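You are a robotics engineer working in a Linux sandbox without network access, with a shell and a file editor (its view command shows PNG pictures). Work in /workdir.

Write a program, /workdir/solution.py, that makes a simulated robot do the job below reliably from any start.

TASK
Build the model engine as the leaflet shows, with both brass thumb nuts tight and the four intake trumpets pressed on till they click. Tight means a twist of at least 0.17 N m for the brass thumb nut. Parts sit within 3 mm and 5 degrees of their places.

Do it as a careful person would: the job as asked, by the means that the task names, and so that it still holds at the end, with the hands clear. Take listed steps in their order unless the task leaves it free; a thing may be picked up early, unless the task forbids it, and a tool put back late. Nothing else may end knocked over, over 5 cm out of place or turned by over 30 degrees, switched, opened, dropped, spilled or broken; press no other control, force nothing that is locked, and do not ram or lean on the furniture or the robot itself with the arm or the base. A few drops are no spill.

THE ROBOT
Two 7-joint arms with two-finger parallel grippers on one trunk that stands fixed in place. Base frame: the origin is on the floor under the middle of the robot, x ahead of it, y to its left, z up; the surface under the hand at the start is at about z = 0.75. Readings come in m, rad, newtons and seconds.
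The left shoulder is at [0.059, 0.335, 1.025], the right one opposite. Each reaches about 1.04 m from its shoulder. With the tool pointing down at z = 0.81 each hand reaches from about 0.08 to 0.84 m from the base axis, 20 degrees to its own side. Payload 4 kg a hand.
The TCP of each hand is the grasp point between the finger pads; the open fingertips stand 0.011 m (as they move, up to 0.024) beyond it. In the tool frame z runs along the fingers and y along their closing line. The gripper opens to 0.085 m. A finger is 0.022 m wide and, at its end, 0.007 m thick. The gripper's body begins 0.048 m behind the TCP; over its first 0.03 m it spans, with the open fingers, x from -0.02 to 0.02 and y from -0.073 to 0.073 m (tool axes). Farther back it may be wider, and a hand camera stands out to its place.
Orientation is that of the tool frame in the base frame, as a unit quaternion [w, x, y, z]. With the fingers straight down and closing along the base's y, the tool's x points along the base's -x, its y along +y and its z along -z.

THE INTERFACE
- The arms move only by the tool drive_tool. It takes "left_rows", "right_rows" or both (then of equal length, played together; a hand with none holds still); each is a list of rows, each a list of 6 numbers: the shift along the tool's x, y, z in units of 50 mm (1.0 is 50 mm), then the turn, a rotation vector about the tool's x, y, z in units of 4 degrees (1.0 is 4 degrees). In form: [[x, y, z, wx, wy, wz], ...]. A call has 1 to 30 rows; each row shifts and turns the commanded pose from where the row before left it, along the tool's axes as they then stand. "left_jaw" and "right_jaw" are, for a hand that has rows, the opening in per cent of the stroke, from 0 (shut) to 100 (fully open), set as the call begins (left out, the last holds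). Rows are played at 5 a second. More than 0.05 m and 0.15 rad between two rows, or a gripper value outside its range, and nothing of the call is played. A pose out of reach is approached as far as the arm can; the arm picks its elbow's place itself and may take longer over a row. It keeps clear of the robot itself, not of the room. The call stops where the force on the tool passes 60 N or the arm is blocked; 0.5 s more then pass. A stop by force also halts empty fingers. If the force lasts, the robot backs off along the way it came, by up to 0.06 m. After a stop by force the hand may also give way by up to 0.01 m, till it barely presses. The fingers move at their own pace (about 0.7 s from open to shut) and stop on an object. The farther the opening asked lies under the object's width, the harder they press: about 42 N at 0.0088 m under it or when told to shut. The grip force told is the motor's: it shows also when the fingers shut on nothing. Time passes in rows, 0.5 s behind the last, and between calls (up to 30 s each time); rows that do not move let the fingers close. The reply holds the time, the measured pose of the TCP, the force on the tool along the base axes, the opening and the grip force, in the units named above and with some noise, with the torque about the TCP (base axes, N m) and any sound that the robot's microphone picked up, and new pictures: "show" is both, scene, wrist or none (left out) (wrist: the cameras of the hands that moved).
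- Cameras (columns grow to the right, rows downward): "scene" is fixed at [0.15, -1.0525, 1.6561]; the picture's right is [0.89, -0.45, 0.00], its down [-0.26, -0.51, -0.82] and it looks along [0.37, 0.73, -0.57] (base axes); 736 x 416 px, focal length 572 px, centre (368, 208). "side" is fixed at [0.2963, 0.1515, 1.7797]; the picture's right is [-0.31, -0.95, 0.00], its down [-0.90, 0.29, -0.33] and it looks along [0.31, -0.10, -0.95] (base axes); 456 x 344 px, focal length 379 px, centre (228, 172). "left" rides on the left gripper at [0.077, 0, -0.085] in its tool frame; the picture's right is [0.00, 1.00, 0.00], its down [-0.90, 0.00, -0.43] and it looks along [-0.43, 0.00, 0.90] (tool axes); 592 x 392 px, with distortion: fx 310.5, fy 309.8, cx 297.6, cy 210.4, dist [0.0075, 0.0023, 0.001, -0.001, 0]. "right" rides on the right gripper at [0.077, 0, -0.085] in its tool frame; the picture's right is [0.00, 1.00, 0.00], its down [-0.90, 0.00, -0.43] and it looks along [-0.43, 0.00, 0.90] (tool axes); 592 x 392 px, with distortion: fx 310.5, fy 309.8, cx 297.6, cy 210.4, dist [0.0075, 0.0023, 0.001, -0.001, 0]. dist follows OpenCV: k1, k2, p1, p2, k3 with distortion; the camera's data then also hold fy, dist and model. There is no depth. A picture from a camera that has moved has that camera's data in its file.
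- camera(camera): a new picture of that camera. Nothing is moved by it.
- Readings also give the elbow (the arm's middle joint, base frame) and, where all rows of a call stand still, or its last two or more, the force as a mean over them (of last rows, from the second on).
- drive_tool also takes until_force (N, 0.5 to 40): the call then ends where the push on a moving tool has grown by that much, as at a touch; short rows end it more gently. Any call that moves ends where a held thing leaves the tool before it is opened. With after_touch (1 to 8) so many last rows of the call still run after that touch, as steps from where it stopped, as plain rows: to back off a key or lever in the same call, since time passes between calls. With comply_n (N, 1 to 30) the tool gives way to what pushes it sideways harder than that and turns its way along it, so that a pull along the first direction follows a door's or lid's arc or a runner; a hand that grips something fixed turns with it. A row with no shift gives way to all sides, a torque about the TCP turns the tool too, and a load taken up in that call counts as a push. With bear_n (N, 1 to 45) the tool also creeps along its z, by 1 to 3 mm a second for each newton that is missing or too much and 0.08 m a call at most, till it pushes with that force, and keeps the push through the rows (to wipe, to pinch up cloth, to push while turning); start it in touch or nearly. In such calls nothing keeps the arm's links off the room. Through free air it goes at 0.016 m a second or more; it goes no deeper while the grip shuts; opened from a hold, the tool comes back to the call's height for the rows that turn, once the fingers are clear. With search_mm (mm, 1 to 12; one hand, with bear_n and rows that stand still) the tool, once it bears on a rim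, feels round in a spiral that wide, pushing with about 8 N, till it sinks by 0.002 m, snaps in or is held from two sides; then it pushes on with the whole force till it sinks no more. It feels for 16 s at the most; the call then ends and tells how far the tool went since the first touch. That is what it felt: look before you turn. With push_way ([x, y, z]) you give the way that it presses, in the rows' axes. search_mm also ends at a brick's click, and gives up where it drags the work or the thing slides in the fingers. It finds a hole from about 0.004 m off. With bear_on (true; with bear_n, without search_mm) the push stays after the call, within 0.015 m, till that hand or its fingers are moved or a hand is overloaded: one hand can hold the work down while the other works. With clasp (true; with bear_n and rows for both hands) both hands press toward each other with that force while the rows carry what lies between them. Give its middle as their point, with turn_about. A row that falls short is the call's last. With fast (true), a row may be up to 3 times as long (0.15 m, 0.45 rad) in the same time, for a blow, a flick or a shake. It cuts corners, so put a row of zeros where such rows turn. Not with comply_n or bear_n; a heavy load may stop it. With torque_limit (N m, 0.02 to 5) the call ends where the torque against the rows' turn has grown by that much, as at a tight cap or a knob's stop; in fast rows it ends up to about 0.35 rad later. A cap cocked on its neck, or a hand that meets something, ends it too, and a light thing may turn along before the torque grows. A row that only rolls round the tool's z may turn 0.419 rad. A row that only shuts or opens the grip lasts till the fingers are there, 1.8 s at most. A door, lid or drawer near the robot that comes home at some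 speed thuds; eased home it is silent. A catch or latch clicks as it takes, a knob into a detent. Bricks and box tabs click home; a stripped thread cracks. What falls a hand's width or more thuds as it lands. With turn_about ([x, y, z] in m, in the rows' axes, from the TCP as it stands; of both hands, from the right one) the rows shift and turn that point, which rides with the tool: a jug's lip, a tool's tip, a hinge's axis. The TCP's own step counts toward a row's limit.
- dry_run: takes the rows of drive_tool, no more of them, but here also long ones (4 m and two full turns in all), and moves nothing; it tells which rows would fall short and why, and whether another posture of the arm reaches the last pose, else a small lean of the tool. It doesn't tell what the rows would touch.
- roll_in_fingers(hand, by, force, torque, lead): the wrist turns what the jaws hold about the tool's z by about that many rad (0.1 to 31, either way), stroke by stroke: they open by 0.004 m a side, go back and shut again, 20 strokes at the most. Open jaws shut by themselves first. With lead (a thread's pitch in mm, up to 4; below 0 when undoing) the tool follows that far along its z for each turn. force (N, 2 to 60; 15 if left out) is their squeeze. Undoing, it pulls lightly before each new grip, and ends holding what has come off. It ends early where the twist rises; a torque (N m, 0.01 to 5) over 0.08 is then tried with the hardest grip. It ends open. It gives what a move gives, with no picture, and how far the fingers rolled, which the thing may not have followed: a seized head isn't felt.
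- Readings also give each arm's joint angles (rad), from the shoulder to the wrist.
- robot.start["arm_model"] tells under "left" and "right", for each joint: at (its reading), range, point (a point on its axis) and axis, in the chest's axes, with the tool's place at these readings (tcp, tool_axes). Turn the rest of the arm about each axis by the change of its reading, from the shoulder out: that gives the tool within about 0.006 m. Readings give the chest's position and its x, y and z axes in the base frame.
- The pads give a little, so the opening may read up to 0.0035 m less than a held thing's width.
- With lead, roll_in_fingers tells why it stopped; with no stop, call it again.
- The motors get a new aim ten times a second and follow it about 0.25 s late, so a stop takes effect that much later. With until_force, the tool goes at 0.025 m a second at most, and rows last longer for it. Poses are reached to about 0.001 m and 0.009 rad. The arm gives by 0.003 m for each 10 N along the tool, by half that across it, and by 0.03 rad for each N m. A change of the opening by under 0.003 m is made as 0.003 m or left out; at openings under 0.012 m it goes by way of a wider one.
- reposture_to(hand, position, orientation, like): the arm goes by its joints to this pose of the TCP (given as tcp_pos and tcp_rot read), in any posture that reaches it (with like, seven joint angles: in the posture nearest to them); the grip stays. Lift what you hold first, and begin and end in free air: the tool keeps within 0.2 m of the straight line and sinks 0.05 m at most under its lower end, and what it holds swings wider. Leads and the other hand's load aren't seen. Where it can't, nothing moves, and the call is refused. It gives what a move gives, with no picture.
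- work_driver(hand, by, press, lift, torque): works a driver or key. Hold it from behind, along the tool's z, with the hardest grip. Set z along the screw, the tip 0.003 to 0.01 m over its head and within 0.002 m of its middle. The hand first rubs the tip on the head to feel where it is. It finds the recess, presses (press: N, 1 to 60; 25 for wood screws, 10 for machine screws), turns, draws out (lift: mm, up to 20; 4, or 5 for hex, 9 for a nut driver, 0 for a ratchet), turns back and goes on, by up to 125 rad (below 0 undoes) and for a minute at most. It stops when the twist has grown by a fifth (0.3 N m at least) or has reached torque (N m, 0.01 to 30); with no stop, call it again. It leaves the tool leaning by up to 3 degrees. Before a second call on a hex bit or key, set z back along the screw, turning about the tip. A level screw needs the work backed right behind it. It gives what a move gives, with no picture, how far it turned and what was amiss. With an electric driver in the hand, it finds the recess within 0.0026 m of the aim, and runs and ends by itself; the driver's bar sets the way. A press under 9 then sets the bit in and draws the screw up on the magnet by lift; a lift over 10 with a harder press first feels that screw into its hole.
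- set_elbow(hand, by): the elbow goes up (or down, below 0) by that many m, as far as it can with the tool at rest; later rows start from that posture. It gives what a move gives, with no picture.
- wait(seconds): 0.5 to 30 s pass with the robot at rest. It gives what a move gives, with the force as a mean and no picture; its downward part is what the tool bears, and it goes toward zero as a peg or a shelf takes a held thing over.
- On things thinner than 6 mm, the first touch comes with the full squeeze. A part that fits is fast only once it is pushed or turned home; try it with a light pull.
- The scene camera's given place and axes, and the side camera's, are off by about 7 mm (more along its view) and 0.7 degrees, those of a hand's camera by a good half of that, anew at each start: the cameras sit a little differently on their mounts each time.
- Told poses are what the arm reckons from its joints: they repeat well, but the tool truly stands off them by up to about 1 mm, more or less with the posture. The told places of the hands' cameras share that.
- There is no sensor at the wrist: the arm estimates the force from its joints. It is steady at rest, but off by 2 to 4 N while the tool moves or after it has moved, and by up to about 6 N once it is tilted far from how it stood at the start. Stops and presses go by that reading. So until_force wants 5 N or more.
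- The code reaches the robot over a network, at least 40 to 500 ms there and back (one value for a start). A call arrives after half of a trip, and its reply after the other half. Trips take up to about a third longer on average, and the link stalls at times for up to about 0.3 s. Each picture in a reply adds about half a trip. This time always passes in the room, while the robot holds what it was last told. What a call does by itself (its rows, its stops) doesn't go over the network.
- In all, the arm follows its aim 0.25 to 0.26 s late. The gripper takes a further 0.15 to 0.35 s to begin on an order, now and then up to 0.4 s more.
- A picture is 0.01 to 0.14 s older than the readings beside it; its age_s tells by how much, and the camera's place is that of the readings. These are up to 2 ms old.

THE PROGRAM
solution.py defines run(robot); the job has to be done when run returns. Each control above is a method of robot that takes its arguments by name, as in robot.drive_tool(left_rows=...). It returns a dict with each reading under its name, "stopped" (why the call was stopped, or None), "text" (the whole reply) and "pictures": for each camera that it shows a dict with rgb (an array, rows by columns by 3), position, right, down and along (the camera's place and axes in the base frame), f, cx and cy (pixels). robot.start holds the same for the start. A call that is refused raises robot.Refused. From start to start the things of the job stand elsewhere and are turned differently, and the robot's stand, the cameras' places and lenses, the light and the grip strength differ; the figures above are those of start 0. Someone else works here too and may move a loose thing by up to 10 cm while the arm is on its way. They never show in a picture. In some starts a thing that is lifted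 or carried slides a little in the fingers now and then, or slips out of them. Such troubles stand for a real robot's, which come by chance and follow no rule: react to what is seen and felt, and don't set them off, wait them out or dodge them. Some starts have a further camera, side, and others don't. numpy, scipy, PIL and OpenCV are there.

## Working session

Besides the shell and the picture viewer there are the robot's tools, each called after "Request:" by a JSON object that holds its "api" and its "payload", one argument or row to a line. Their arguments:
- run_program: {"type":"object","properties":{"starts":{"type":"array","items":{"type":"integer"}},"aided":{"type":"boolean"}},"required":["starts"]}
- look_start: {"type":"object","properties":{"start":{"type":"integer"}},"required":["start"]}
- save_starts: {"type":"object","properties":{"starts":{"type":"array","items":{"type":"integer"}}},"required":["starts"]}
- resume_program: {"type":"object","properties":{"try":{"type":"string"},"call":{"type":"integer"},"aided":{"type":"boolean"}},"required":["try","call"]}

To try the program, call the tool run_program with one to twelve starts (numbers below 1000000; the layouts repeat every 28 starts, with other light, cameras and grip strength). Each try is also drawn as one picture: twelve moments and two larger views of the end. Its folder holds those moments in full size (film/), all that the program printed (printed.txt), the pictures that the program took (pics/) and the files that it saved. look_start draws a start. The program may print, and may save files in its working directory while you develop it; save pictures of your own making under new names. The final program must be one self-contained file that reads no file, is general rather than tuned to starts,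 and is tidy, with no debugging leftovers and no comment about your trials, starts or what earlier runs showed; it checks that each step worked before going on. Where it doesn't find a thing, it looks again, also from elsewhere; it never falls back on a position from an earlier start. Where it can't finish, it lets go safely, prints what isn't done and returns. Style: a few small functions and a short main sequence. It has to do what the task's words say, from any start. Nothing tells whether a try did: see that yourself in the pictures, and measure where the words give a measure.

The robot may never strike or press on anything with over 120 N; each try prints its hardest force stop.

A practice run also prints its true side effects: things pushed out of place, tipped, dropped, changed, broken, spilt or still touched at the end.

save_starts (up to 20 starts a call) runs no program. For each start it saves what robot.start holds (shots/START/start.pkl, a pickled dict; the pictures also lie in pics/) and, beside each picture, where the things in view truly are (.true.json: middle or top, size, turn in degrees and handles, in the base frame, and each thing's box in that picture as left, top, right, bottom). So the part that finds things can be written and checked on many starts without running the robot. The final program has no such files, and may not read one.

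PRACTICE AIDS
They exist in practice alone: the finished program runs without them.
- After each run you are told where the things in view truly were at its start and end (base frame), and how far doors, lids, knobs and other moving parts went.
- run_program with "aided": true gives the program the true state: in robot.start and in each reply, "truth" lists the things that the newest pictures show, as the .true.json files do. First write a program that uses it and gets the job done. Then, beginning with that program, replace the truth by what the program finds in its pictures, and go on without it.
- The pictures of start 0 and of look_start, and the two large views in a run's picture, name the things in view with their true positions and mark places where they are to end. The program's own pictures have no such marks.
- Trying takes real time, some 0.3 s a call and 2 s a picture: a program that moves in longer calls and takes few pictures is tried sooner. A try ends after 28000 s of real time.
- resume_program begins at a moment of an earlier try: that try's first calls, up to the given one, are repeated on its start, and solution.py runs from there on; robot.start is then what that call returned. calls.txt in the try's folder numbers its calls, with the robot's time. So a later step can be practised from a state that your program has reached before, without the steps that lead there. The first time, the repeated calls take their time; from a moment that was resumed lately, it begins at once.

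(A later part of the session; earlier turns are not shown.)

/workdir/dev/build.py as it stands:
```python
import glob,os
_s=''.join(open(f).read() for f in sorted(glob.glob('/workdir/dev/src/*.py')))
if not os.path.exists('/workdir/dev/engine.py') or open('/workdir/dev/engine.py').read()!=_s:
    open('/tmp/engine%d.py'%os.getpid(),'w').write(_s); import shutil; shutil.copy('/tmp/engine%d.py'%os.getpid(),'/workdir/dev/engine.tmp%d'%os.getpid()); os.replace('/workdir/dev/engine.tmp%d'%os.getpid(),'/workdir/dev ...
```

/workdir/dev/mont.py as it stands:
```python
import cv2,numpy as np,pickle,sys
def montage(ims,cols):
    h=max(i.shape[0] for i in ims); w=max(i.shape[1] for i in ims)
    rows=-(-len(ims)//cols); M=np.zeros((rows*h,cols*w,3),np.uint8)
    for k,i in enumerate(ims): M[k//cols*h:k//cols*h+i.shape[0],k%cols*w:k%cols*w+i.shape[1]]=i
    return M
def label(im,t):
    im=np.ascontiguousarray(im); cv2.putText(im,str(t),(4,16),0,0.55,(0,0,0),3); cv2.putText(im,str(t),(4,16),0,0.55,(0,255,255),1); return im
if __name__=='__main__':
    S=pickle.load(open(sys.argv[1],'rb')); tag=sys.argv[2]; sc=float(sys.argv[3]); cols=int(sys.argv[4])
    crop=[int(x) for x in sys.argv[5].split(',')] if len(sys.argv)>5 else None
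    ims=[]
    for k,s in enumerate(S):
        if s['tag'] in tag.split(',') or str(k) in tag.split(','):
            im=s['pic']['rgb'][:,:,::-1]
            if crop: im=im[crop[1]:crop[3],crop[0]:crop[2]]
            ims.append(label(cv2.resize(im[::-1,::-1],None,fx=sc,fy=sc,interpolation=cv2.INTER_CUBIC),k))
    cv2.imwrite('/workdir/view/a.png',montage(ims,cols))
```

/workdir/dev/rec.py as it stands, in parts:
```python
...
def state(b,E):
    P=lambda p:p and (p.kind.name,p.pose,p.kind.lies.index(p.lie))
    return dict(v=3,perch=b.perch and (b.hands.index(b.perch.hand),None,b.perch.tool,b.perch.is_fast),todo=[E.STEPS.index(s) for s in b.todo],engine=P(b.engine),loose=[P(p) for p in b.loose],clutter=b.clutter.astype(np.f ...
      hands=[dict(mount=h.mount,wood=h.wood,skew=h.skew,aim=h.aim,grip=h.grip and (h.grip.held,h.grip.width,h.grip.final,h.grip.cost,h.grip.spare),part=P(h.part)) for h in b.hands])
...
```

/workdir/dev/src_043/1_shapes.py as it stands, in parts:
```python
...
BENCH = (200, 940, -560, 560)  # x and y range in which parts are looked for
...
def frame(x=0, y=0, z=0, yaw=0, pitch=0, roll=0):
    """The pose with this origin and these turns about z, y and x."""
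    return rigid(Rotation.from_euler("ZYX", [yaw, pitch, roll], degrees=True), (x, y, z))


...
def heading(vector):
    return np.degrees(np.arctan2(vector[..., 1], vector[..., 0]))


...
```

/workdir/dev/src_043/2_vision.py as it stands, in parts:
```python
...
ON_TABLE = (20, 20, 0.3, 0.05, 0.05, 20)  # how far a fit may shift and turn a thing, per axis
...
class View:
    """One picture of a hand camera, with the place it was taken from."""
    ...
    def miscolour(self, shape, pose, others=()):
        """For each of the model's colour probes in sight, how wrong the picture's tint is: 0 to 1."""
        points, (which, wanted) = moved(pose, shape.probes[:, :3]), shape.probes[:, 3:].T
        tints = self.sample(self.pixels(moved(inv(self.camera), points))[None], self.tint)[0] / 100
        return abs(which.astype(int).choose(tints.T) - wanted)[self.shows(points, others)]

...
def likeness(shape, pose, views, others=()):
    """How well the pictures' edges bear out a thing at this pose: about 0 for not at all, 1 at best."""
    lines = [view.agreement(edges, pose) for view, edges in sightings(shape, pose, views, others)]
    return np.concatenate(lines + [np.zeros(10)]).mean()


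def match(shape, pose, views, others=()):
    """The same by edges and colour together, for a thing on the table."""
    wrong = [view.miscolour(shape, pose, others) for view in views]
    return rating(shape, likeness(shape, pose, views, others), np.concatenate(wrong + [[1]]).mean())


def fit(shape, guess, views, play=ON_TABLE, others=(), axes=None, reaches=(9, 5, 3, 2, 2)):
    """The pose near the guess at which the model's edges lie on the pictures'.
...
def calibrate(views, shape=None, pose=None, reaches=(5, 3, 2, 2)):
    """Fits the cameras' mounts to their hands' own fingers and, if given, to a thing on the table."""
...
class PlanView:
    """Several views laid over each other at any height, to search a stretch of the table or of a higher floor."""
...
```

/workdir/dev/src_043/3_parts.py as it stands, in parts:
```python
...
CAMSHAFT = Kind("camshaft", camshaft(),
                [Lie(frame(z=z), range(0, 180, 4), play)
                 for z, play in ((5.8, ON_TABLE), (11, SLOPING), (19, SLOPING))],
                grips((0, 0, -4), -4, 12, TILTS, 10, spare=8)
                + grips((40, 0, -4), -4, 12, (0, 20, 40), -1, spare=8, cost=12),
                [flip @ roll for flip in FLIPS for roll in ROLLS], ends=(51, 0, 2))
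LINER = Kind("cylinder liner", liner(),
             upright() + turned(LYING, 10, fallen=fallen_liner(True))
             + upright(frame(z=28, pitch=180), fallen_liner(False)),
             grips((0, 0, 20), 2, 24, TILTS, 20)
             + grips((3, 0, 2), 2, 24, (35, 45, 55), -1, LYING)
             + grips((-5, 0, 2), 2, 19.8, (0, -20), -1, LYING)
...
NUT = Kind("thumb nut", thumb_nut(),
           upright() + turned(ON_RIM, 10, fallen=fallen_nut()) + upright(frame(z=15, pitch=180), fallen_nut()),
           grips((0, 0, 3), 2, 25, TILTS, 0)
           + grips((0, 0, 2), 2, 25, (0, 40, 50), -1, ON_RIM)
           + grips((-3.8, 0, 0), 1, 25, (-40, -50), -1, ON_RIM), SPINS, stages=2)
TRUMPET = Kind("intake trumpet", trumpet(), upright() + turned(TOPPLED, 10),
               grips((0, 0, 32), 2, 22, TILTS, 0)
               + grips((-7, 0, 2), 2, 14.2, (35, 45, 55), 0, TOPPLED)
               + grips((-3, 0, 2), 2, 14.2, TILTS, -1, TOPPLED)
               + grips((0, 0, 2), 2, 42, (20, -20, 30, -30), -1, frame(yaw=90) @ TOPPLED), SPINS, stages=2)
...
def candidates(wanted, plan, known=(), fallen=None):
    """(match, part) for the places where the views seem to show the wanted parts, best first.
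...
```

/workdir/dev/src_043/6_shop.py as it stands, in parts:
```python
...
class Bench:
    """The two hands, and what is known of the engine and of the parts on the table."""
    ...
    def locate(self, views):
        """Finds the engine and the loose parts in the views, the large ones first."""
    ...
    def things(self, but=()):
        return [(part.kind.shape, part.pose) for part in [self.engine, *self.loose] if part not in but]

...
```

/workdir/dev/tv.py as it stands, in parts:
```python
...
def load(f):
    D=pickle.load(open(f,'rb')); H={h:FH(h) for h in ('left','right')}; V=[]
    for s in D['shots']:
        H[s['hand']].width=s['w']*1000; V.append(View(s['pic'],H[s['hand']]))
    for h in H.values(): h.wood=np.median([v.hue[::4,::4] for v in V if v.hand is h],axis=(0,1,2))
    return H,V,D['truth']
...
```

```bash
cd /workdir/dev; cat src/1_shapes.py; cat src/5_plan.py
```

```text
"""Builds the model engine of the leaflet with two arms and their hand cameras.

Lengths are in mm and angles in degrees; a pose is a 4 x 4 matrix. Every part is found
by fitting a wire model of it to the edges in the hand cameras' pictures.
"""
import re
from collections import Counter
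from contextlib import suppress
from dataclasses import dataclass, field, replace
from functools import cached_property, lru_cache
from itertools import product, takewhile

import cv2
import numpy as np
from numpy.linalg import inv, norm
from scipy.ndimage import maximum_filter1d
from scipy.spatial import KDTree
from scipy.spatial.transform import Rotation

TABLE = 750.0
BENCH = (200, 940, -560, 560)  # x and y range in which parts are looked for
X, _, Z = np.eye(3)
GREY, RED, GOLD, BLUE = (0, 1), (1, 1), (2, 1), (3, 1)  # a tint, and that it is there
NOT_GREY, NOT_GOLD, NOT_BLUE = (0, 0), (2, 0), (3, 0)


# ---------------------------------------------------------------- poses

def frame(x=0, y=0, z=0, yaw=0, pitch=0, roll=0):
    """The pose with this origin and these turns about z, y and x."""
    return rigid(Rotation.from_euler("ZYX", [yaw, pitch, roll], degrees=True), (x, y, z))


def rigid(rotation, origin):
    pose = np.eye(4)
    pose[:3, :3], pose[:3, 3] = rotation.as_matrix(), origin
    return pose


def nudge(step):
    """The pose of a small step: three shifts and a rotation vector."""
    return rigid(Rotation.from_rotvec(step[3:], degrees=True), step[:3])


def as_step(pose):
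    return np.r_[pose[:3, 3], Rotation.from_matrix(pose[:3, :3]).as_rotvec(degrees=True)]


def shifted(pose, by):
    return frame(*by) @ pose


def moved(pose, points):
    return np.asarray(points) @ pose[:3, :3].T + pose[:3, 3]


def heading(vector):
    return np.degrees(np.arctan2(vector[..., 1], vector[..., 0]))


def apart(a, b):
    return norm(a[:3, 3] - b[:3, 3])


# ---------------------------------------------------------------- wire models

class Shape:
    """Boxes and rods, with points along the edges that a camera sees of them."""

    def __init__(self, pitch=3.0, bonus=0.0):
        self.pitch = pitch
        self.bonus = bonus              # added to its edges' score: above 0 if glints drown them
        self.solids = np.zeros((0, 9))  # centre, half size, 1 for each axis across a rod
        self.marks = np.zeros((0, 7))   # point, direction, radius if it is a rod's side
        self.probes = np.zeros((0, 5))  # point, which tint, whether it is there

    def line(self, a, b, radius=0.0):
        a, way = np.array(a, float), np.subtract(b, a)
        count = max(2, round(norm(way) / self.pitch))
        points = a + np.outer((np.arange(count) + 0.5) / count, way)
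        self.marks = np.r_[self.marks, np.c_[points, [[*way / norm(way), radius]] * count]]
        return self

    def outline(self, xs, ys, z):
        for x, y in zip(xs, ys):
            self.line((x, ys[0], z), (x, ys[1], z)).line((xs[0], y, z), (xs[1], y, z))
        return self

    def ring(self, centre, radius, axis=Z):
        count = max(12, round(8 * radius / self.pitch))
        angle = (np.arange(count)[:, None] + 0.5) * 2 * np.pi / count
        out = np.cos(angle) * np.roll(axis, 1) + np.sin(angle) * np.roll(axis, 2)
        marks = np.c_[centre + radius * out, np.cross(axis, out), np.zeros(count)]
        self.marks = np.r_[self.marks, marks]
        return self

    def solid(self, xs, ys, zs):
        spans = np.array([xs, ys, zs], float)
        self.solids = np.r_[self.solids, [[*spans.mean(1), *np.ptp(spans, axis=1) / 2, 0, 0, 0]]]
        return self

    def box(self, xs, ys, zs):
        for x, y in product(xs, ys):
            self.line((x, y, zs[0]), (x, y, zs[1]))
        return self.solid(xs, ys, zs).outline(xs, ys, zs[0]).outline(xs, ys, zs[1])

    def rod(self, radius, span, axis=Z, at=(0, 0, 0), rims=(0, 1)):
        ends = at + np.outer(span, axis)
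        half = radius * (1 - axis) + axis * np.ptp(span) / 2
        self.solids = np.r_[self.solids, [[*ends.mean(0), *half, *1 - axis]]]
        for rim in rims:
            self.ring(ends[rim], radius, axis)
        return self.line(*ends, radius).line(*ends, -radius)

    def paint(self, xs, ys, zs, colour):
        self.probes = np.r_[self.probes, [(*point, *colour) for point in product(xs, ys, zs)]]
        return self

    def joined(self, other, at=(0, 0, 0)):
        both = Shape()
        both.solids = np.r_[self.solids, other.solids + np.r_[at, np.zeros(6)]]
        both.marks, both.probes = np.r_[self.marks, other.marks + np.r_[at, np.zeros(4)]], self.probes
        return both

    def edges(self, eye):
        """Points and directions of the edges that are in sight from the eye."""
        points, ways, radius = self.marks[:, :3], self.marks[:, 3:6], self.marks[:, 6:]
        out = eye - points
        out -= ways * (out * ways).sum(1, keepdims=True)
        far = norm(out, axis=1, keepdims=True) + 1e-9
        lean = np.clip(radius / far, -1, 1)
        points = points + radius * (out * lean + np.cross(ways, out) * np.sqrt(1 - lean ** 2)) / far
        seen = (abs(lean[:, 0]) < 0.9) & ~self.hides(points, eye)
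        return points[seen], ways[seen]

    def hides(self, points, eye):
        """Whether the line from each point to the eye runs through a solid."""
        centre, half, across = self.solids[:, :3], self.solids[:, 3:6] - 0.3, self.solids[:, 6:]
        way = eye - points + 1e-9
        is_near = norm(np.cross(way, eye - centre.mean(0)), axis=1) < self.radius * norm(way, axis=1)
        if not is_near.any():
            return is_near
        start, way = points[is_near, None] - centre, way[is_near, None]
        first, last = (-half * np.sign(way) - start) / way, (half * np.sign(way) - start) / way
        a, b = (way ** 2 * across).sum(2) + 1e-12, (way * start * across).sum(2)
        c = (start ** 2 * across).sum(2) - (half * across).max(1) ** 2
        root, is_rod = np.sqrt(np.maximum(b * b - a * c, 0)), across.any(1)
        first = np.maximum(first.max(2), np.where(is_rod, (-b - root) / a, 0))
        last = np.minimum(last.min(2), np.where(is_rod, (-b + root) / a, 1))
        is_near[is_near] = (np.maximum(first, 0) < np.minimum(last, 1)).any(1)
        return is_near

    def gap(self, points):
        """About how far each point is from the solids; below 0 inside."""
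        centre, half, across = np.split(self.solids, 3, axis=1)
        off = abs(points[:, None] - centre)
        off = np.where(across, norm(off * across, axis=2, keepdims=True), off)
        return (off - half).max(2).min(1)

    @cached_property
    def radius(self):
        centre = self.solids[:, :3]
        return norm(abs(centre - centre.mean(0)) + self.solids[:, 3:6], axis=1).max()

    @cached_property
    def skin(self):
        """Points spread over the solids' surfaces."""
        found = []
        for centre, half, across in self.solids.reshape(-1, 3, 3):
            steps = [np.linspace(-1, 1, 2 + int(min(h / 3, 1 + h / 5))) for h in half]
            unit = np.array([p for p in product(*steps) if np.abs(p).max() == 1])
            reach = np.maximum(norm(unit * across, axis=1, keepdims=True), 1)
            found.append(centre + half * np.where(across, unit / reach, unit))
        return np.vstack(found)


def both(size):
    return -size, size


STUDS = ((-68, 10), (68, -10))
CYLINDERS = (-42, -14, 14, 42)
SPIGOT_ROW = -29
PLINTH, DECK, BLOCK_TOP, HEAD_TOP, COVER_TOP, STUD_TOP = 15, 43.7, 83.7, 103.7, 127.7, 139


def crankcase():
    shape = Shape(4).solid(both(102), both(48), (1, 15)).outline(both(102), both(48), 15)
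    shape.outline(both(102), both(48), 2).outline(both(35), (-43, -33), 15.3)
    shape.outline(both(78), both(21), 15.3).outline(both(56), both(15), DECK)
    for side in both(1):
        shape.solid(both(78), (15 * side, 21 * side), (15, DECK))
        shape.line((-78, 21 * side, DECK), (78, 21 * side, DECK))
        for end in both(1):
            shape.solid((56 * end, 78 * end), (4.2 * side, 21 * side), (15, DECK))
            shape.line((56 * end, 4.2 * side, DECK), (78 * end, 4.2 * side, DECK))
            shape.line((78 * end, 4.2 * side, DECK), (78 * end, 21 * side, DECK))
            shape.line((78 * end, 21 * side, 15), (78 * end, 21 * side, DECK))
    for x, y in STUDS:
        shape.rod(3, (DECK, STUD_TOP), at=(x, y, 0), rims=())
    shape.paint(range(-30, 31, 10), [38], [15], GREY).paint(range(-30, 31, 10), [-38], [15], NOT_GREY)
    return shape.paint(both(92), (-40, 0, 40), [15], GREY)


def drilled(shape, top):
    """Block, head and cover each have a hole for either stud."""
    for (x, y), z in product(STUDS, (0, top)):
        shape.ring((x, y, z), 3.4)
    return shape


def block():
    shape = drilled(Shape().box(both(78), both(17.6), (0, 40)), 40).outline(both(56), both(15), 0)
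    for x in CYLINDERS:
        shape.ring((x, 0, 40), 12.8)
    return shape.paint(both(68), both(8), [30], GREY).paint(both(28), both(12), [30], GREY)


def head():
    shape = drilled(Shape().box(both(78), both(17.6), (0, 20)), 20).box(both(55), (-39, -17.6), (8, 20))
    for x, side in product(both(26), both(1)):
        shape.box((x - 3, x + 3), (3.8 * side, 9 * side), (20, 33))
    for x in CYLINDERS:
        shape.rod(5, (20, 26.5), at=(x, SPIGOT_ROW, 0), rims=(0,)).ring((x, SPIGOT_ROW, 27.5), 4)
    return shape.paint((-70, -40, 0, 40, 70), [0], [15], GREY).paint(CYLINDERS, [-30], [15], GREY)


def cover():
    shape = Shape().box(both(78), both(17), (0, 20.5)).solid(both(75), both(14), (20, 24))
    return drilled(shape, 24).outline(both(56), both(12.5), 0).paint(range(-70, 71, 28), both(12), [18], RED)


def crankshaft():
    shape = Shape(bonus=0.2).rod(3.9, (-80, -51), X, rims=()).rod(3.9, (51, 80), X, rims=())
    for x, side in product(CYLINDERS, both(6.5)):
        shape.rod(11.5, (x + side - 2.5, x + side + 2.5), X).paint([x + side], [0], [5], GREY)
        shape.paint([x + side], [3 * side], [0], NOT_GREY)
    shape.paint([84.5], (-8, 0, 8), [5], GREY).paint((-85, -84, -83), (-4, 0, 4), [2], GOLD)
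    return shape.rod(16.9, (80.9, 88), X).rod(10, (-86.6, -81.1), X)


def camshaft():
    shape = Shape(2, bonus=0.6).rod(3, both(51), X)
    for x, side in product((7, 17.5, 34.5, 46), both(1)):
        shape.rod(5.3, (x * side - 3, x * side + 3), X).paint([x * side], both(1), [1], GREY)
    shape.paint((-50, -48, 48, 50), both(1), [0], GREY).paint((-57, -55, 55, 57), both(1), [0], NOT_GREY)
    return shape.paint(range(-48, 49, 8), both(8.5), [0], NOT_GREY)


def shaft_rest():
    """Its thin plate is modelled as sunk into the table, since a fingertip may well land on it."""
    shape = Shape(bonus=0.1).solid(both(71), both(36), (-4, -2)).outline(both(71), both(36), 4)
    for end, side in product(both(1), repeat=2):
        shape.box((61.3 * end, 68.7 * end), (16.7 + 5.8 * side, 16.7 + 12 * side), (4, 29.3))
        shape.box((23.5 * end, 28.5 * end), (-20.4 + 5 * side, -20.4 + 10 * side), (4, 22))
    return shape.paint(both(50), (-30, -10), [4], NOT_GREY)


def liner():
    shape = Shape(2, bonus=-0.14).rod(9.9, (0, 25), rims=(0,)).rod(12, (25, 28), rims=(1,)).ring(28 * Z, 7.9)
    return shape.paint(both(7), both(7), [28], NOT_GOLD).paint(both(14), both(14), [28], NOT_GREY)


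def fallen_liner(is_lying):
    shape = Shape(2, bonus=0.1 if is_lying else -0.14).rod(9.9, (0, 25), rims=(0,)).rod(12, (25, 28))
    shape.ring(0 * Z, 7.9).ring(28 * Z, 7.9)
    if is_lying:
        return shape.paint([-9.5], both(2), (3, 8, 13, 18), GREY).paint([0], both(18), (4, 14, 24), NOT_GREY)
    return shape.paint(both(6), both(6), [0], NOT_GOLD).paint(both(12), both(12), [0], NOT_GREY)


def thumb_nut():
    shape = Shape(2).rod(12.4, (5, 14), rims=(0,)).ring(15 * Z, 11.85).ring(15 * Z, 3.2)
    return shape.solid(both(4), both(4), (0, 5)).paint(both(6), both(6), [13], GOLD)


def fallen_nut():
    shape = Shape(2).rod(12.4, (4.7, 14.3), rims=(1,)).ring(4 * Z, 11.85).rod(6, (0, 4), rims=(0,))
    return shape.ring(0 * Z, 3.2).paint(both(6), both(6), [8], GOLD)


def trumpet():
    shape = Shape(2).rod(9.1, (0, 3)).rod(7, (3, 34), rims=()).rod(10.8, (41, 42), rims=(1,))
    return shape.solid(both(6), both(6), (34, 41)).paint([0], both(4), (4, 15, 27, 38), GOLD)


def tip_depth(width):
    """How far the fingertips stand beyond the TCP at this opening."""
    return np.sqrt(57.5 ** 2 - (width / 2 - 5.5) ** 2) - 33


@lru_cache
def gripper_shape(width):
    """Fingers and gripper body, in the tool's frame."""
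    shape, tip = Shape(), tip_depth(width)
    for side in both(1):
        for half, thick, near, far in ((11, 7.5, 0, 10), (11, 12, 10, 34), (15, 28, 34, 62)):
            shape.solid(both(half), (side * width / 2, side * (width / 2 + thick)), (tip - far, tip - near))
    return shape.solid(both(20), both(63 + width / 8), (-100, -48))


@lru_cache
def hand_shape(width):
    """The gripper with the camera and the wrist behind it."""
    shape = Shape().solid((-62, 38), both(38), (-140, -76)).solid((62, 102), both(14), (-114, -78))
    return shape.solid((-46, 74), both(47), (-240, -140)).joined(gripper_shape(width))


def pad_edges(width):
    """The edges of the finger pads that the hand's own camera sees."""
    shape, tip = Shape(2), tip_depth(width)
    for side in both(1):
        y = side * width / 2
        shape.line((-11, y, tip - 34), (-11, y, tip - 4)).line((-8, y, tip), (8, y, tip))
        shape.line((11, y + 1.55 * side, tip - 32), (11, y + 1.55 * side, tip - 4))
        shape.line((10.4, y + side, tip - 0.6), (10.4, y + 6 * side, tip - 0.6))
    return shape


# ---------------------------------------------------------------- planning

REGRIP = 15   # the cost of putting a part down to take it anew
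CRAMPED = 26  # a way of taking a part that costs more than this runs into something


@dataclass(eq=False)
class Plan:
    """A way to take a part and bring it somewhere."""
    cost: float
    hand: Hand
    grip: Grip
    part: Part
    turn: np.ndarray  # from the part as it lies to the part as it is gripped
    goal: np.ndarray
    lie: Lie          # how it is put down, if the goal is not its seat
    is_cramped: bool

    @property
    def pick(self):
        return self.part.pose @ self.turn @ inv(self.grip.held)

    @property
    def place(self):
        return self.goal @ inv(self.grip.held)


def crowding(hand, tool, shape, cloud):
    """A cost for how near the hand comes to the cloud's points on its way down to this pose."""
    above, gap = backed(tool, 60), 99
    between = shifted(above, (hand.high(above) - above)[:3, 3] / 2)
    for pose in (tool, backed(tool, 20), above, between):
        points = moved(inv(pose), cloud)
        gap = shape.gap(points[(abs(points - (20, 0, -100)) < (100, 95, 145)).all(1)]).min(initial=gap)
    return min(max(12 - gap, 0) ** 2 / 25, 20) + 20 * (gap < 1)


def effort(hand, tools, width, cloud, extra=0, tries=12):
    """The cost of coming down to the easiest of these poses, and which one that is."""
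    shape, best = hand_shape(round(width)), (np.inf, 0)
    room = tools[:, 2, :3] @ shape.skin.T + tools[:, 2, 3:] - np.where(shape.skin[:, 2] > -40, 0.5, 10)
    costs = hand.strain(tools) + 0.3 * np.minimum(hand.strain(shifted(tools, 55 * Z)), 70) + extra
    costs[room.min(1) < TABLE] = np.inf
    for index in np.argsort(costs)[:tries]:
        if costs[index] < best[0] - 0.3:
            near = cloud[norm(cloud[:, :2] - tools[index, :2, 3], axis=1) < 240]
            best = min(best, (costs[index] + crowding(hand, tools[index], shape, near), index))
    return best


def short_of_seat(step, grip, seat):
    """How far above its seat a part is let go, so that the fingertips stay clear of the engine."""
    tips = moved(seat @ inv(grip.held), gripper_shape(round(grip.width)).skin)
    return max(0, step.level + 1.2 - tips[:, 2].min())


def ways_to_take(hands, part, cloud):
    """(cost, hand, grip, turn) for each hand and grip in which the part can be taken."""
    kind = part.kind
    turns = np.array(kind.twins + [twin @ rock for twin in kind.twins for rock in kind.rocks])
    extra = 4 * (np.arange(len(turns)) >= len(kind.twins))
    for hand, grip in product(hands, kind.grips):
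        cost, index = effort(hand, part.pose @ turns @ inv(grip.held), grip.opening, cloud, extra + grip.cost)
        if cost < np.inf:
            yield cost, hand, grip, turns[index]


def easiest(ways):
    return min((way[0] for way in ways), default=99)


def free_run(part, way, cloud):
    """How far a part can slide that way before it runs into the cloud's points."""
    points, way = moved(inv(part.pose), cloud[norm(cloud - part.pose[:3, 3], axis=1) < 300]), way @ part.pose[:3, :3]
    gaps = np.array([part.shape.gap(points - far * way).min(initial=9) for far in range(0, 186, 5)])
    return 5 * np.argmax(np.r_[gaps < min(gaps[0], 0) - 1.5, True])


def pushes(hands, part, cloud):
    """Plans that push a long part along with the shut fingers, to where they can get round it."""
    (x, y, z), across = part.kind.ends, frame(yaw=90) @ part.lie.pose
    for end in both(1):
        ways = list(product(hands, grips((-y, end * (x + 20), z), 2, 0, TILTS, -1, across, spare=0)))
        costs, way = np.zeros(len(ways)), -end * part.pose[:3, 0] * (1, 1, 0)
        for far in range(0, free_run(part, way, cloud), 30):
            goal = shifted(part.pose, far * way)
            costs = np.maximum(costs, [effort(hand, goal @ [inv(grip.held)], 0, cloud)[0] for hand, grip in ways])
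            if far > 30 and costs.min() < np.inf:
                cost = costs.min() + far / 20 + easiest(ways_to_take(hands, replace(part, pose=goal), cloud))
                yield Plan(cost, *ways[costs.argmin()], part, np.eye(4), goal, part.lie, True)


def clear_places(kind, lie, cloud):
    """Free places, left, right and in the middle and at several yaws, to put a part down so."""
    tree, around = KDTree(cloud[:, :2]), np.array(list(product(range(-80, 81, 20), repeat=2)))
    for middle, yaw in product(((460, 0), (460, 200), (460, -200)), [0] if len(lie.yaws) == 1 else range(0, 360, 60)):
        pose = frame(*middle, TABLE, yaw) @ lie.pose
        room = tree.query(around[:, None] + moved(pose, kind.shape.skin[::5])[:, :2])[0].min(1)
        best = np.argmax(np.minimum(room, 75) - 0.1 * norm(around, axis=1))
        if room[best] > 15:
            yield shifted(pose, (*around[best], 0))


@dataclass(eq=False)
class Target:
    """Where a part may be brought: the seat, or a place on the table from which to take it anew."""
    goals: np.ndarray  # the part's poses there
    put: callable      # for a hand and a grip, the cost from there on and the best of the goals
    lie: Lie = None


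def transfers(takes, targets):
    """Plans that join each way of taking a part with each target, cheapest first."""
    plans = []
    for (cost, part, hand, grip, turn), target in product(takes, targets):
        more, index = target.put(hand, grip)
        if more < np.inf:
            plans.append(Plan(cost + more, hand, grip, part, turn, target.goals[index], target.lie, cost > CRAMPED))
    return sorted(plans, key=lambda plan: plan.cost)
```

View /workdir/runs/043_start168850/pics/163_right.png

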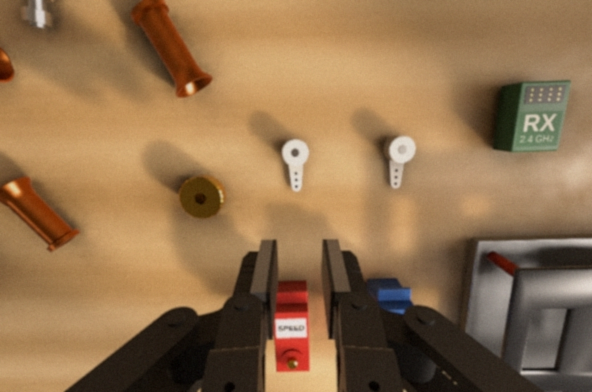

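```bash
cd /workdir/dev; cat ov.py | head -80; cat ../runs/043_start168850/pics/003_left.json; sed -n 1,14p ../runs/043_start168850/calls.txt | cut -c1-250; cat sv2.py
```

```text
"""offline: bench and view at a recorded call"""
from tv import *
from rec import *
class FR:
    def __init__(s,start): s.start=start
_C={}
def calls(run):
    d=glob.glob('/workdir/runs/%s*'%run)[0]
    if d not in _C: _C.clear(); _C[d]={c[0]:c for c in read(d)}
    return d,_C[d]
def bench_at(run,n,state=None):
    d,C=calls(run); ns=sorted(int(f.split('_')[-1][:-4]) for f in glob.glob(d+'/state_*.pkl'))
    k=state or max([m for m in ns if m<=n] or ns[:1]); r=unpack(C[n][3]); b=Bench(FR(r)); restore(b,pickle.load(open(d+'/state_%d.pkl'%k,'rb')),E)
    for h in b.hands: h.view=None; h.note(r)
    return b,([h.view for h in b.hands if h.view]+[None])[0]
def truth(run,n,name): return [t for t in calls(run)[1][n][3].get('truth',[]) if name in t['name']]
def sweep_at(run,n):
    """bench (state at LOCATE call n) and the views of the sweep that ended there"""
    d,C=calls(run); b,_=bench_at(run,n,n); V=[]
    for k in [k for k in sorted(C) if 0<k<=n and len(C[k][3].get('pictures',{}))==2][-6:]:
        r=unpack(C[k][3])
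        for h in b.hands: h.note(r); V.append(h.view)
    T={}
    for k in sorted(C):
        if k<=n:
            for t in C[k][3].get('truth',[]) if k>n-12 else []: T[t['name'],tuple(np.round(t['centre'],2))]=t
    return b,V,list(T.values())
{"position": [0.3529, 0.3601, 1.0589], "right": [-0.0018, 1.0, -0.0013], "down": [0.9028, 0.0021, 0.4299], "along": [0.4299, -0.0004, -0.9028], "f": 310.5, "cx": 297.6, "cy": 210.4, "fy": 309.8, "dist": [0.0075, 0.0023, 0.001, -0.001, 0], "model": "radial", "age_s": 0.029}1 0.9 s drive_tool
2 1.9 s drive_tool
3 4.0 s drive_tool
4 6.6 s drive_tool
5 8.9 s drive_tool
6 10.8 s drive_tool
7 13.5 s drive_tool
8 15.4 s drive_tool
9 49.6 s drive_tool
10 49.9 s dry_run
11 54.2 s drive_tool
12 56.2 s drive_tool
13 59.1 s drive_tool
14 60.7 s drive_tool
"""first surveys of all recorded runs: for run,b,V,T in surveys2(part,of)"""
from ov import *
import json,ov
def layout_truth(k):
    T={}
    for f in glob.glob('/workdir/shots/%d/pics/*.true.json'%k):
        D=json.load(open(f)); D=D if isinstance(D,list) else D.get('things',D)
        for t in D: T[t['name'],tuple(np.round(t['centre'],3))]=t
    return list(T.values())
def first_calls(d):
    out=[]
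    with open(d+'/calls.pkl','rb') as f:
        while len(out)<14:
            try: out.append(pickle.load(f))
            except EOFError: break
    return out
def surveys2(part=0,of=1,sel=None):
    seen=set(); runs=[]
    for d in sorted(glob.glob('/workdir/runs/0[2-9]*_start*'),reverse=True):
        k=int(d.split('start')[1].split('_')[0])
        if k in seen or not os.path.exists(d+'/calls.pkl') or first_calls(d)[0][0]: continue
        seen.add(k); runs.append((k,d))
    for k,d in sorted(runs)[part::of]:
        if sel and k not in sel: continue
        C=first_calls(d); b=Bench(FR(unpack(C[0][3]))); V=[]
        for c in [c for c in C[1:] if len(c[3].get('pictures',{}))==2][:6]:
            for h in b.hands: h.note(unpack(c[3])); V.append(h.view)
        if len(V)<12: continue
        f='/workdir/dev/cache/s2_%d.pkl'%k
        if not os.path.exists(f):
            b.calibrate(V); b.locate(V); pickle.dump(state(b,E),open(f,'wb'))
        restore(b,pickle.load(open(f,'rb')),E)
        yield k,b,V,layout_truth(k%28)
if __name__=='__main__':
    for k,b,V,T in surveys2(int(sys.argv[1]),2):
        found=[b.engine]+b.loose; out={}; line='%d(%d)'%(k,k%28)
        for kinds,before in (((BLOCK,COVER),()),((HEAD,),(BLOCK,COVER)),((CRANKSHAFT,),(BLOCK,COVER,HEAD)),((CAMSHAFT,TRUMPET,LINER,NUT),(BLOCK,COVER,HEAD,CRANKSHAFT,REST))):
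            P=PlanView(V,BENCH,[(p.kind.shape,p.pose) for p in found if p.kind in before or p.kind is b.built and before])
            for K in kinds:
                n=sum(s.kind is K for s in STEPS); C=[(s,K.lies.index(p.lie),p.pose,norm(terr(K,p.pose,T)[0]),terr(K,p.pose,T)[1]) for s,p in candidates({K:n+1},P)]; out[K.name]=C
                good={}
                for s,l,pose,d,a in C:
                    if d<7 and abs(a)<15: key=tuple(terr(K,pose,T)[2]['centre']); good[key]=max(good.get(key,0),s)
                line+=' %s %2.0f/%2.0f'%(K.name[-5:] if K is not CRANKSHAFT else 'crank',100*min(good.values()) if len(good)==n else -1,100*max([s for s,l,pose,d,a in C if d>60]+[0]))
        pickle.dump(out,open('/workdir/dev/cache/c2_%d.pkl'%k,'wb')); print(line,'rest' if any(p.kind is REST for p in found) else '',flush=True)
```

```bash
cd /workdir/dev; python - <<'E'
import cv2, numpy as np
d='/workdir/runs/043_start168850/pics/'
ims=[cv2.imread(d+f'{n:03d}_right.png') for n in (3,4,6,7,8,10)]
cv2.imwrite('/workdir/view/a.png', np.vstack([np.hstack(ims[:3]), np.hstack(ims[3:])]))
E
```

```text
(no output)
```

View /workdir/view/a.png

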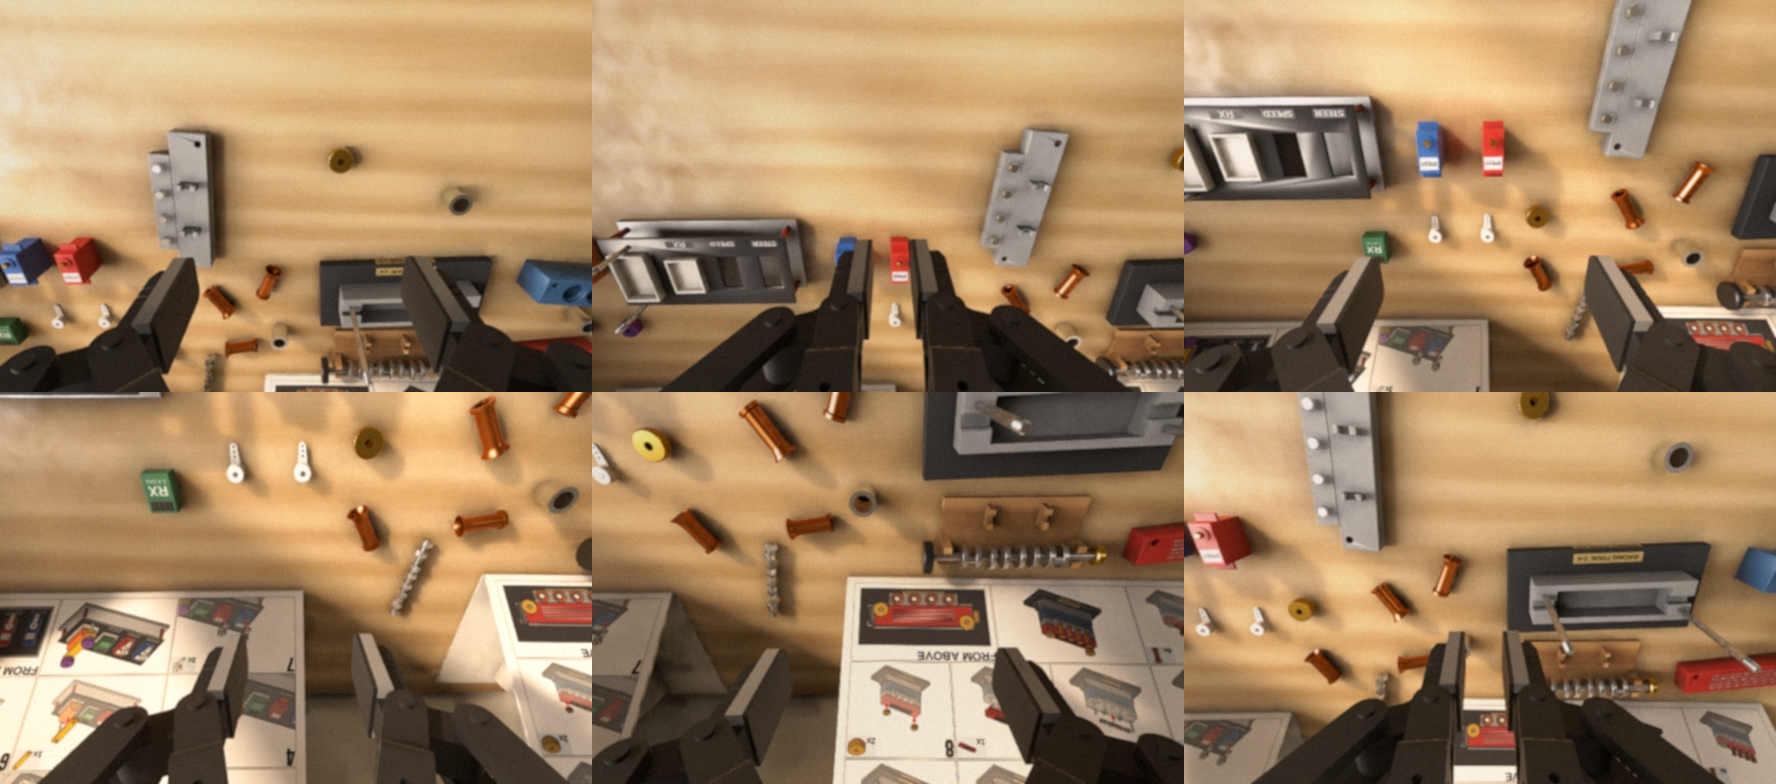

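```bash
cd /workdir/dev; cat tv.py | head -60; cat > plain.py <<'E'
"""views of plain (unlogged) runs and of saved pictures"""
from tv import *
import json,glob
from PIL import Image
class FR:
    def __init__(s,start): s.start=start
def dummy():
    r={'text':'','pictures':{}}
    for n in ('left','right'):
        r|={n+'_tcp_rot':[0,0,1,0],n+'_tcp_pos':[.5,0,1],n+'_gripper_width':.085,n+'_joint angles':[0]*7,n+'_wrist_force':[0,0,0]}
    return r
def pview(d,n,hand,width):
    p=json.load(open('%s/pics/%03d_%s.json'%(d,n,hand.name))); p['rgb']=np.array(Image.open('%s/pics/%03d_%s.png'%(d,n,hand.name)).convert('RGB'))
    hand.width=width; return View(p,hand)
def pairs(d):
    L={int(f[-13:-10]) for f in glob.glob(d+'/pics/*_left.json')}; R={int(f[-14:-11]) for f in glob.glob(d+'/pics/*_right.json')}
    return sorted((L&R)-{0})
def psweep(d,b,k=0):
    return [pview(d,n,h,w) for n,w in zip(pairs(d)[6*k:6*k+6],(85.3,17,85.3,47,85.3,17)) for h in b.hands]
def first(run):
    d=glob.glob('/workdir/runs/%s*'%run)[0]; b=Bench(FR(dummy())); V=psweep(d,b); b.calibrate(V); return d,b,V
E
cat > t_p9.py <<'E'
from plain import *
d,b,V=first('043_start168850')
b.locate(V)
for p in [b.engine]+b.loose: print(p.kind.name, p.pose[:3,3].round(), round(heading(p.pose[:3,0])), round(match(p.shape,p.pose,V,b.things([p])),2))
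print([h.wood for h in b.hands])
P=PlanView(V,BENCH,[(p.kind.shape,p.pose) for p in [b.engine]+b.loose if p.kind not in (CAMSHAFT,TRUMPET,LINER,NUT)])
for s,p in candidates({CAMSHAFT:1},P): print(round(s,2),p.pose[:3,3].round(),round(heading(p.pose[:3,0])), round(likeness(p.shape,p.pose,V,P.others),2))
g=frame(777,-235,756,-11); K=CAMSHAFT
pose=fit(K.shape,g,V,ON_TABLE,P.others,frame(yaw=-11),(5,3,2,2)); print(pose[:3,3],heading(pose[:3,0]),match(K.shape,pose,V,P.others),likeness(K.shape,pose,V,P.others))
for v in V:
    w=v.miscolour(K.shape,pose,P.others)
    if len(w): print(v.hand.name,len(w),w.mean().round(2),w.round(1))
pickle.dump(state(b,E),open('cache/p_168850.pkl','wb')) if 0 else 0
E
time python t_p9.py
```

```text
"""offline helpers"""
import pickle,glob,time,sys,os
exec(open('/workdir/dev/build.py').read())
from engine import *
import engine as E
CRANKCASE=Kind('crankcase',crankcase(),turned(frame(),3)); KINDS=(CRANKCASE,BLOCK,COVER,HEAD,CRANKSHAFT,CAMSHAFT,TRUMPET,LINER,NUT)
from mont import montage,label
class FH:
    def __init__(s,name): s.name=name; s.mount=MOUNT.copy(); s.width=85
def load(f):
    D=pickle.load(open(f,'rb')); H={h:FH(h) for h in ('left','right')}; V=[]
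    for s in D['shots']:
        H[s['hand']].width=s['w']*1000; V.append(View(s['pic'],H[s['hand']]))
    for h in H.values(): h.wood=np.median([v.hue[::4,::4] for v in V if v.hand is h],axis=(0,1,2))
    return H,V,D['truth']
def files(): return sorted(glob.glob('/workdir/runs/*/survey.pkl'))
def draw(view,items,sc=2,crop=True,others=()):
    im=cv2.resize(np.clip(view.image,0,255).astype(np.uint8)[:,:,::-1],None,fx=sc,fy=sc,interpolation=cv2.INTER_CUBIC); A=[]
    for k,(shape,pose) in enumerate(items):
        e=view.edges(shape,pose,others) if len(shape.solids) else (shape.marks[:,:3],shape.marks[:,3:6])
        if not len(e[0]): continue
        uv=view.trace(e,pose)[0]; A.append(uv)
        for u in uv: cv2.circle(im,(int((u[0]*sc+(sc-1)/2)*8),int((u[1]*sc+(sc-1)/2)*8)),7,[(0,255,0),(255,0,255),(255,255,0)][k%3],-1,cv2.LINE_AA,3)
    if crop and A:
        A=np.vstack(A); lo=np.maximum(A.min(0)*sc-30,0).astype(int); hi=(A.max(0)*sc+30).astype(int); im=im[lo[1]:hi[1],lo[0]:hi[0]]
    return np.ascontiguousarray(im[::-1,::-1])
def show(ims,cols,w=1600,name='a'):
    im=montage(ims,cols); f=min(1,w/im.shape[1],1400/im.shape[0]); cv2.imwrite(f'/workdir/view/{name}.png',cv2.resize(im,None,fx=f,fy=f,interpolation=cv2.INTER_AREA))
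np.set_printoptions(precision=2,suppress=True,linewidth=200)
TN={'crankcase':'engine crankcase','thumb nut':'brass thumb nut'}
CEN={'crankcase':(0,0,69.5),'cylinder block':(0,0,20),'cylinder head':(0,-10.5,16.5),'cam cover':(0,0,12),'crankshaft':(0.5,0,0),'camshaft':(0,0,0),'cylinder liner':(0,0,14),'thumb nut':(0,0,7.5),'intake trumpet':(0,0,21)}
def terr(kind,pose,T):
    c=moved(pose,CEN[kind.name]); ts=[t for t in T if t['name']==TN.get(kind.name,kind.name)]
    if not ts: return np.ones(3)*999,999,None
    t=min(ts,key=lambda t:norm(np.array(t['centre'])*1000-c)); d=c-np.array(t['centre'])*1000
    if kind.name=='intake trumpet': a=heading(pose[:3,2])+90-t['yaw'] if t['tilt']>45 else (0 if pose[2,2]>.9 else 90)
    elif kind.name in('cylinder liner','thumb nut'): a=0
    else: a=heading(pose[:3,0])-t['yaw']
    m=180 if kind.name in('cylinder block','cam cover','camshaft') else 360
    return d,(a+m/2)%m-m/2,t
def calibrated(f):
    H,V,T=load(f); cf=f.replace('survey.pkl','mounts.pkl')
    if not os.path.exists(cf):
        for h in H.values():
            vs=[v for v in V if v.hand is h]; find_mount(h,vs); c=T[0]
            p,s=fit(CRANKCASE.shape,frame(c['centre'][0]*1000,c['centre'][1]*1000,TABLE,c['yaw']),vs,reaches=(8,5,3,2,2)); calibrate(h,vs,CRANKCASE.shape,p)
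        pickle.dump({k:h.mount for k,h in H.items()},open(cf,'wb'))
    for k,m in pickle.load(open(cf,'rb')).items(): H[k].mount=m
    return H,V,T
engine [613.  29. 750.] -88 0.9
cylinder block [593. 256. 750.] 85 0.89
cam cover [724. 225. 750.] 97 0.83
cylinder head [ 488. -213.  750.] -5 0.5
crankshaft [736.  20. 774.] -90 0.53
shafts' rest [720.  20. 750.] -90 0.53
thumb nut [ 635. -300.  750.] 0 0.81
thumb nut [441. -56. 750.] 0 0.77
intake trumpet [ 732. -283.  759.] -153 0.67
cylinder liner [483.  68. 750.] 0 0.62
intake trumpet [ 705. -158.  759.] -82 0.59
intake trumpet [ 616. -146.  759.] 157 0.54
intake trumpet [ 609. -213.  759.] 33 0.52
cylinder liner [655. 267. 750.] 0 0.48
cylinder liner [386. 225. 750.] 0 0.45
cylinder liner [ 680. -125.  750.] 0 0.42
camshaft [ 513. -521.  756.] 90 0.37
[array([-0.47,  0.19,  0.29, -0.47], dtype=float32), array([-0.49,  0.19,  0.3 , -0.49], dtype=float32)]
0.37 [ 513. -521.  756.] 90 0.11
0.37 [652. 376. 756.] 0 0.11
0.36 [ 616. -355.  762.] -1 0.07
0.36 [ 513. -520.  760.] 90 0.09
0.33 [ 509. -513.  766.] 88 0.09
0.32 [582. 451. 765.] 84 0.09
0.31 [571. 447. 756.] 94 -0.02
0.3 [ 544. -467.  772.] 1 0.07
0.29 [571. 450. 758.] 92 -0.03
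0.25 [ 512. -506.  761.] 91 0.12
0.25 [ 513. -506.  756.] 90 0.08
0.21 [569. 446. 771.] 95 -0.02
[ 776.96 -234.78  756.28] -11.175775222428765 0.31086359468141955 0.14844320800746577
right 20 0.4 [1. 1. 1. 1. 1. 1. 1. 1. 0. 0. 0. 0. 0. 0. 0. 0. 0. 0. 0. 0.]
left 25 0.43 [0.9 1.  1.  1.  1.  1.  1.  1.  1.  1.  0.  0.  0.  0.  0.  0.  0.  0.  0.4 0.  0.  0.  0.  0.5 0. ]
left 25 0.39 [1.  0.9 0.9 0.9 1.  1.  1.  1.  1.  1.  0.  0.  0.  0.  0.  0.  0.  0.  0.  0.  0.  0.  0.  0.  0. ]
right 38 0.31 [0.6 0.8 0.6 0.8 0.5 0.7 0.7 1.  0.8 0.9 0.6 0.7 0.7 0.7 0.9 0.9 0.  0.  0.  0.  0.  0.  0.  0.  0.  0.  0.  0.  0.  0.  0.  0.  0.  0.  0.  0.  0.  0. ]
left 17 0.39 [0.8 1.  1.  0.9 0.9 1.  1.  0.  0.  0.  0.  0.  0.  0.  0.  0.  0. ]
right 58 0.19 [0.3 0.5 0.4 0.6 0.2 0.1 0.4 0.4 0.2 0.5 0.6 0.7 0.  0.5 0.4 0.6 0.8 1.  0.1 0.7 0.4 0.5 0.8 0.6 0.  0.  0.  0.  0.  0.  0.  0.  0.  0.  0.  0.  0.  0.  0.  0.  0.  0.  0.  0.  0.  0.  0.  0.  0.
 0.  0.  0.  0.  0.  0.  0.  0.  0. ]
right 58 0.36 [1.  1.  0.8 0.9 0.9 0.8 1.  1.  0.7 0.6 0.7 0.7 0.7 0.7 0.9 0.9 1.  1.  1.  1.  0.9 1.  1.  1.  0.  0.  0.  0.  0.  0.  0.  0.  0.  0.  0.  0.  0.  0.  0.  0.  0.  0.  0.  0.  0.  0.  0.  0.  0.
 0.  0.  0.  0.  0.  0.  0.  0.  0. ]
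right 3 0.0 [0. 0. 0.]
real	0m32.265s
user	0m33.463s
sys	0m0.523s
```

```bash
cd /workdir/dev; ls cache | grep -c '^s2_'; ls cache | grep -c '^c2_'; cat > t_c9.py <<'E'
from sv2 import *
rows=[]
for f in sorted(glob.glob('cache/c2_*.pkl'),key=lambda f:int(f[9:-4])):
    C=pickle.load(open(f,'rb'))['camshaft']; k=int(f[9:-4])
    g=[s for s,l,p,d,a in C if d<7 and abs(a)<15]; bad=[s for s,l,p,d,a in C if d>60]
    rows.append((max(g+[0])-max(bad+[0]),k,k%28,max(g+[0]),max(bad+[0])))
for r in sorted(rows): print('%.2f %d (%d) %.2f %.2f'%r)
E
python t_c9.py; python - <<'E'
import cv2, numpy as np
d='/workdir/runs/043_start168850/pics/'
a=cv2.imread(d+'007_right.png')[120:250,360:490]; b=cv2.imread(d+'008_right.png')[120:250,115:245]; c=cv2.imread(d+'006_right.png')[250:380,330:460]
cv2.imwrite('/workdir/view/a.png', cv2.resize(np.hstack([a,b,c]),None,fx=4,fy=4,interpolation=cv2.INTER_CUBIC))
E
```

```text
54
40
-0.02 76 (20) 0.59 0.61
0.16 77 (21) 0.55 0.39
0.17 32 (4) 0.57 0.40
0.18 41 (13) 0.60 0.42
0.19 75 (19) 0.60 0.41
0.19 54 (26) 0.61 0.42
0.19 49 (21) 0.56 0.36
0.23 73 (17) 0.76 0.52
0.25 52 (24) 0.69 0.45
0.26 40 (12) 0.65 0.39
0.26 62 (6) 0.66 0.40
0.27 31 (3) 0.69 0.42
0.27 38 (10) 0.64 0.37
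0.28 29 (1) 0.65 0.37
0.29 74 (18) 0.67 0.38
0.29 28 (0) 0.69 0.40
0.31 80 (24) 0.73 0.42
0.31 72 (16) 0.71 0.39
0.32 44 (16) 0.72 0.40
0.34 83 (27) 0.75 0.41
0.34 59 (3) 0.76 0.42
0.35 42 (14) 0.74 0.39
0.36 53 (25) 0.75 0.40
0.36 55 (27) 0.75 0.38
0.36 47 (19) 0.73 0.36
0.37 37 (9) 0.82 0.45
0.37 39 (11) 0.79 0.42
0.40 34 (6) 0.80 0.40
0.41 33 (5) 0.77 0.37
0.42 36 (8) 0.78 0.37
0.42 43 (15) 0.80 0.38
0.43 48 (20) 0.83 0.40
0.43 81 (25) 0.81 0.38
0.43 45 (17) 0.81 0.38
0.44 82 (26) 0.82 0.38
0.44 50 (22) 0.83 0.39
0.48 35 (7) 0.85 0.37
0.48 46 (18) 0.88 0.40
0.51 30 (2) 0.86 0.35
0.51 51 (23) 0.90 0.39
```

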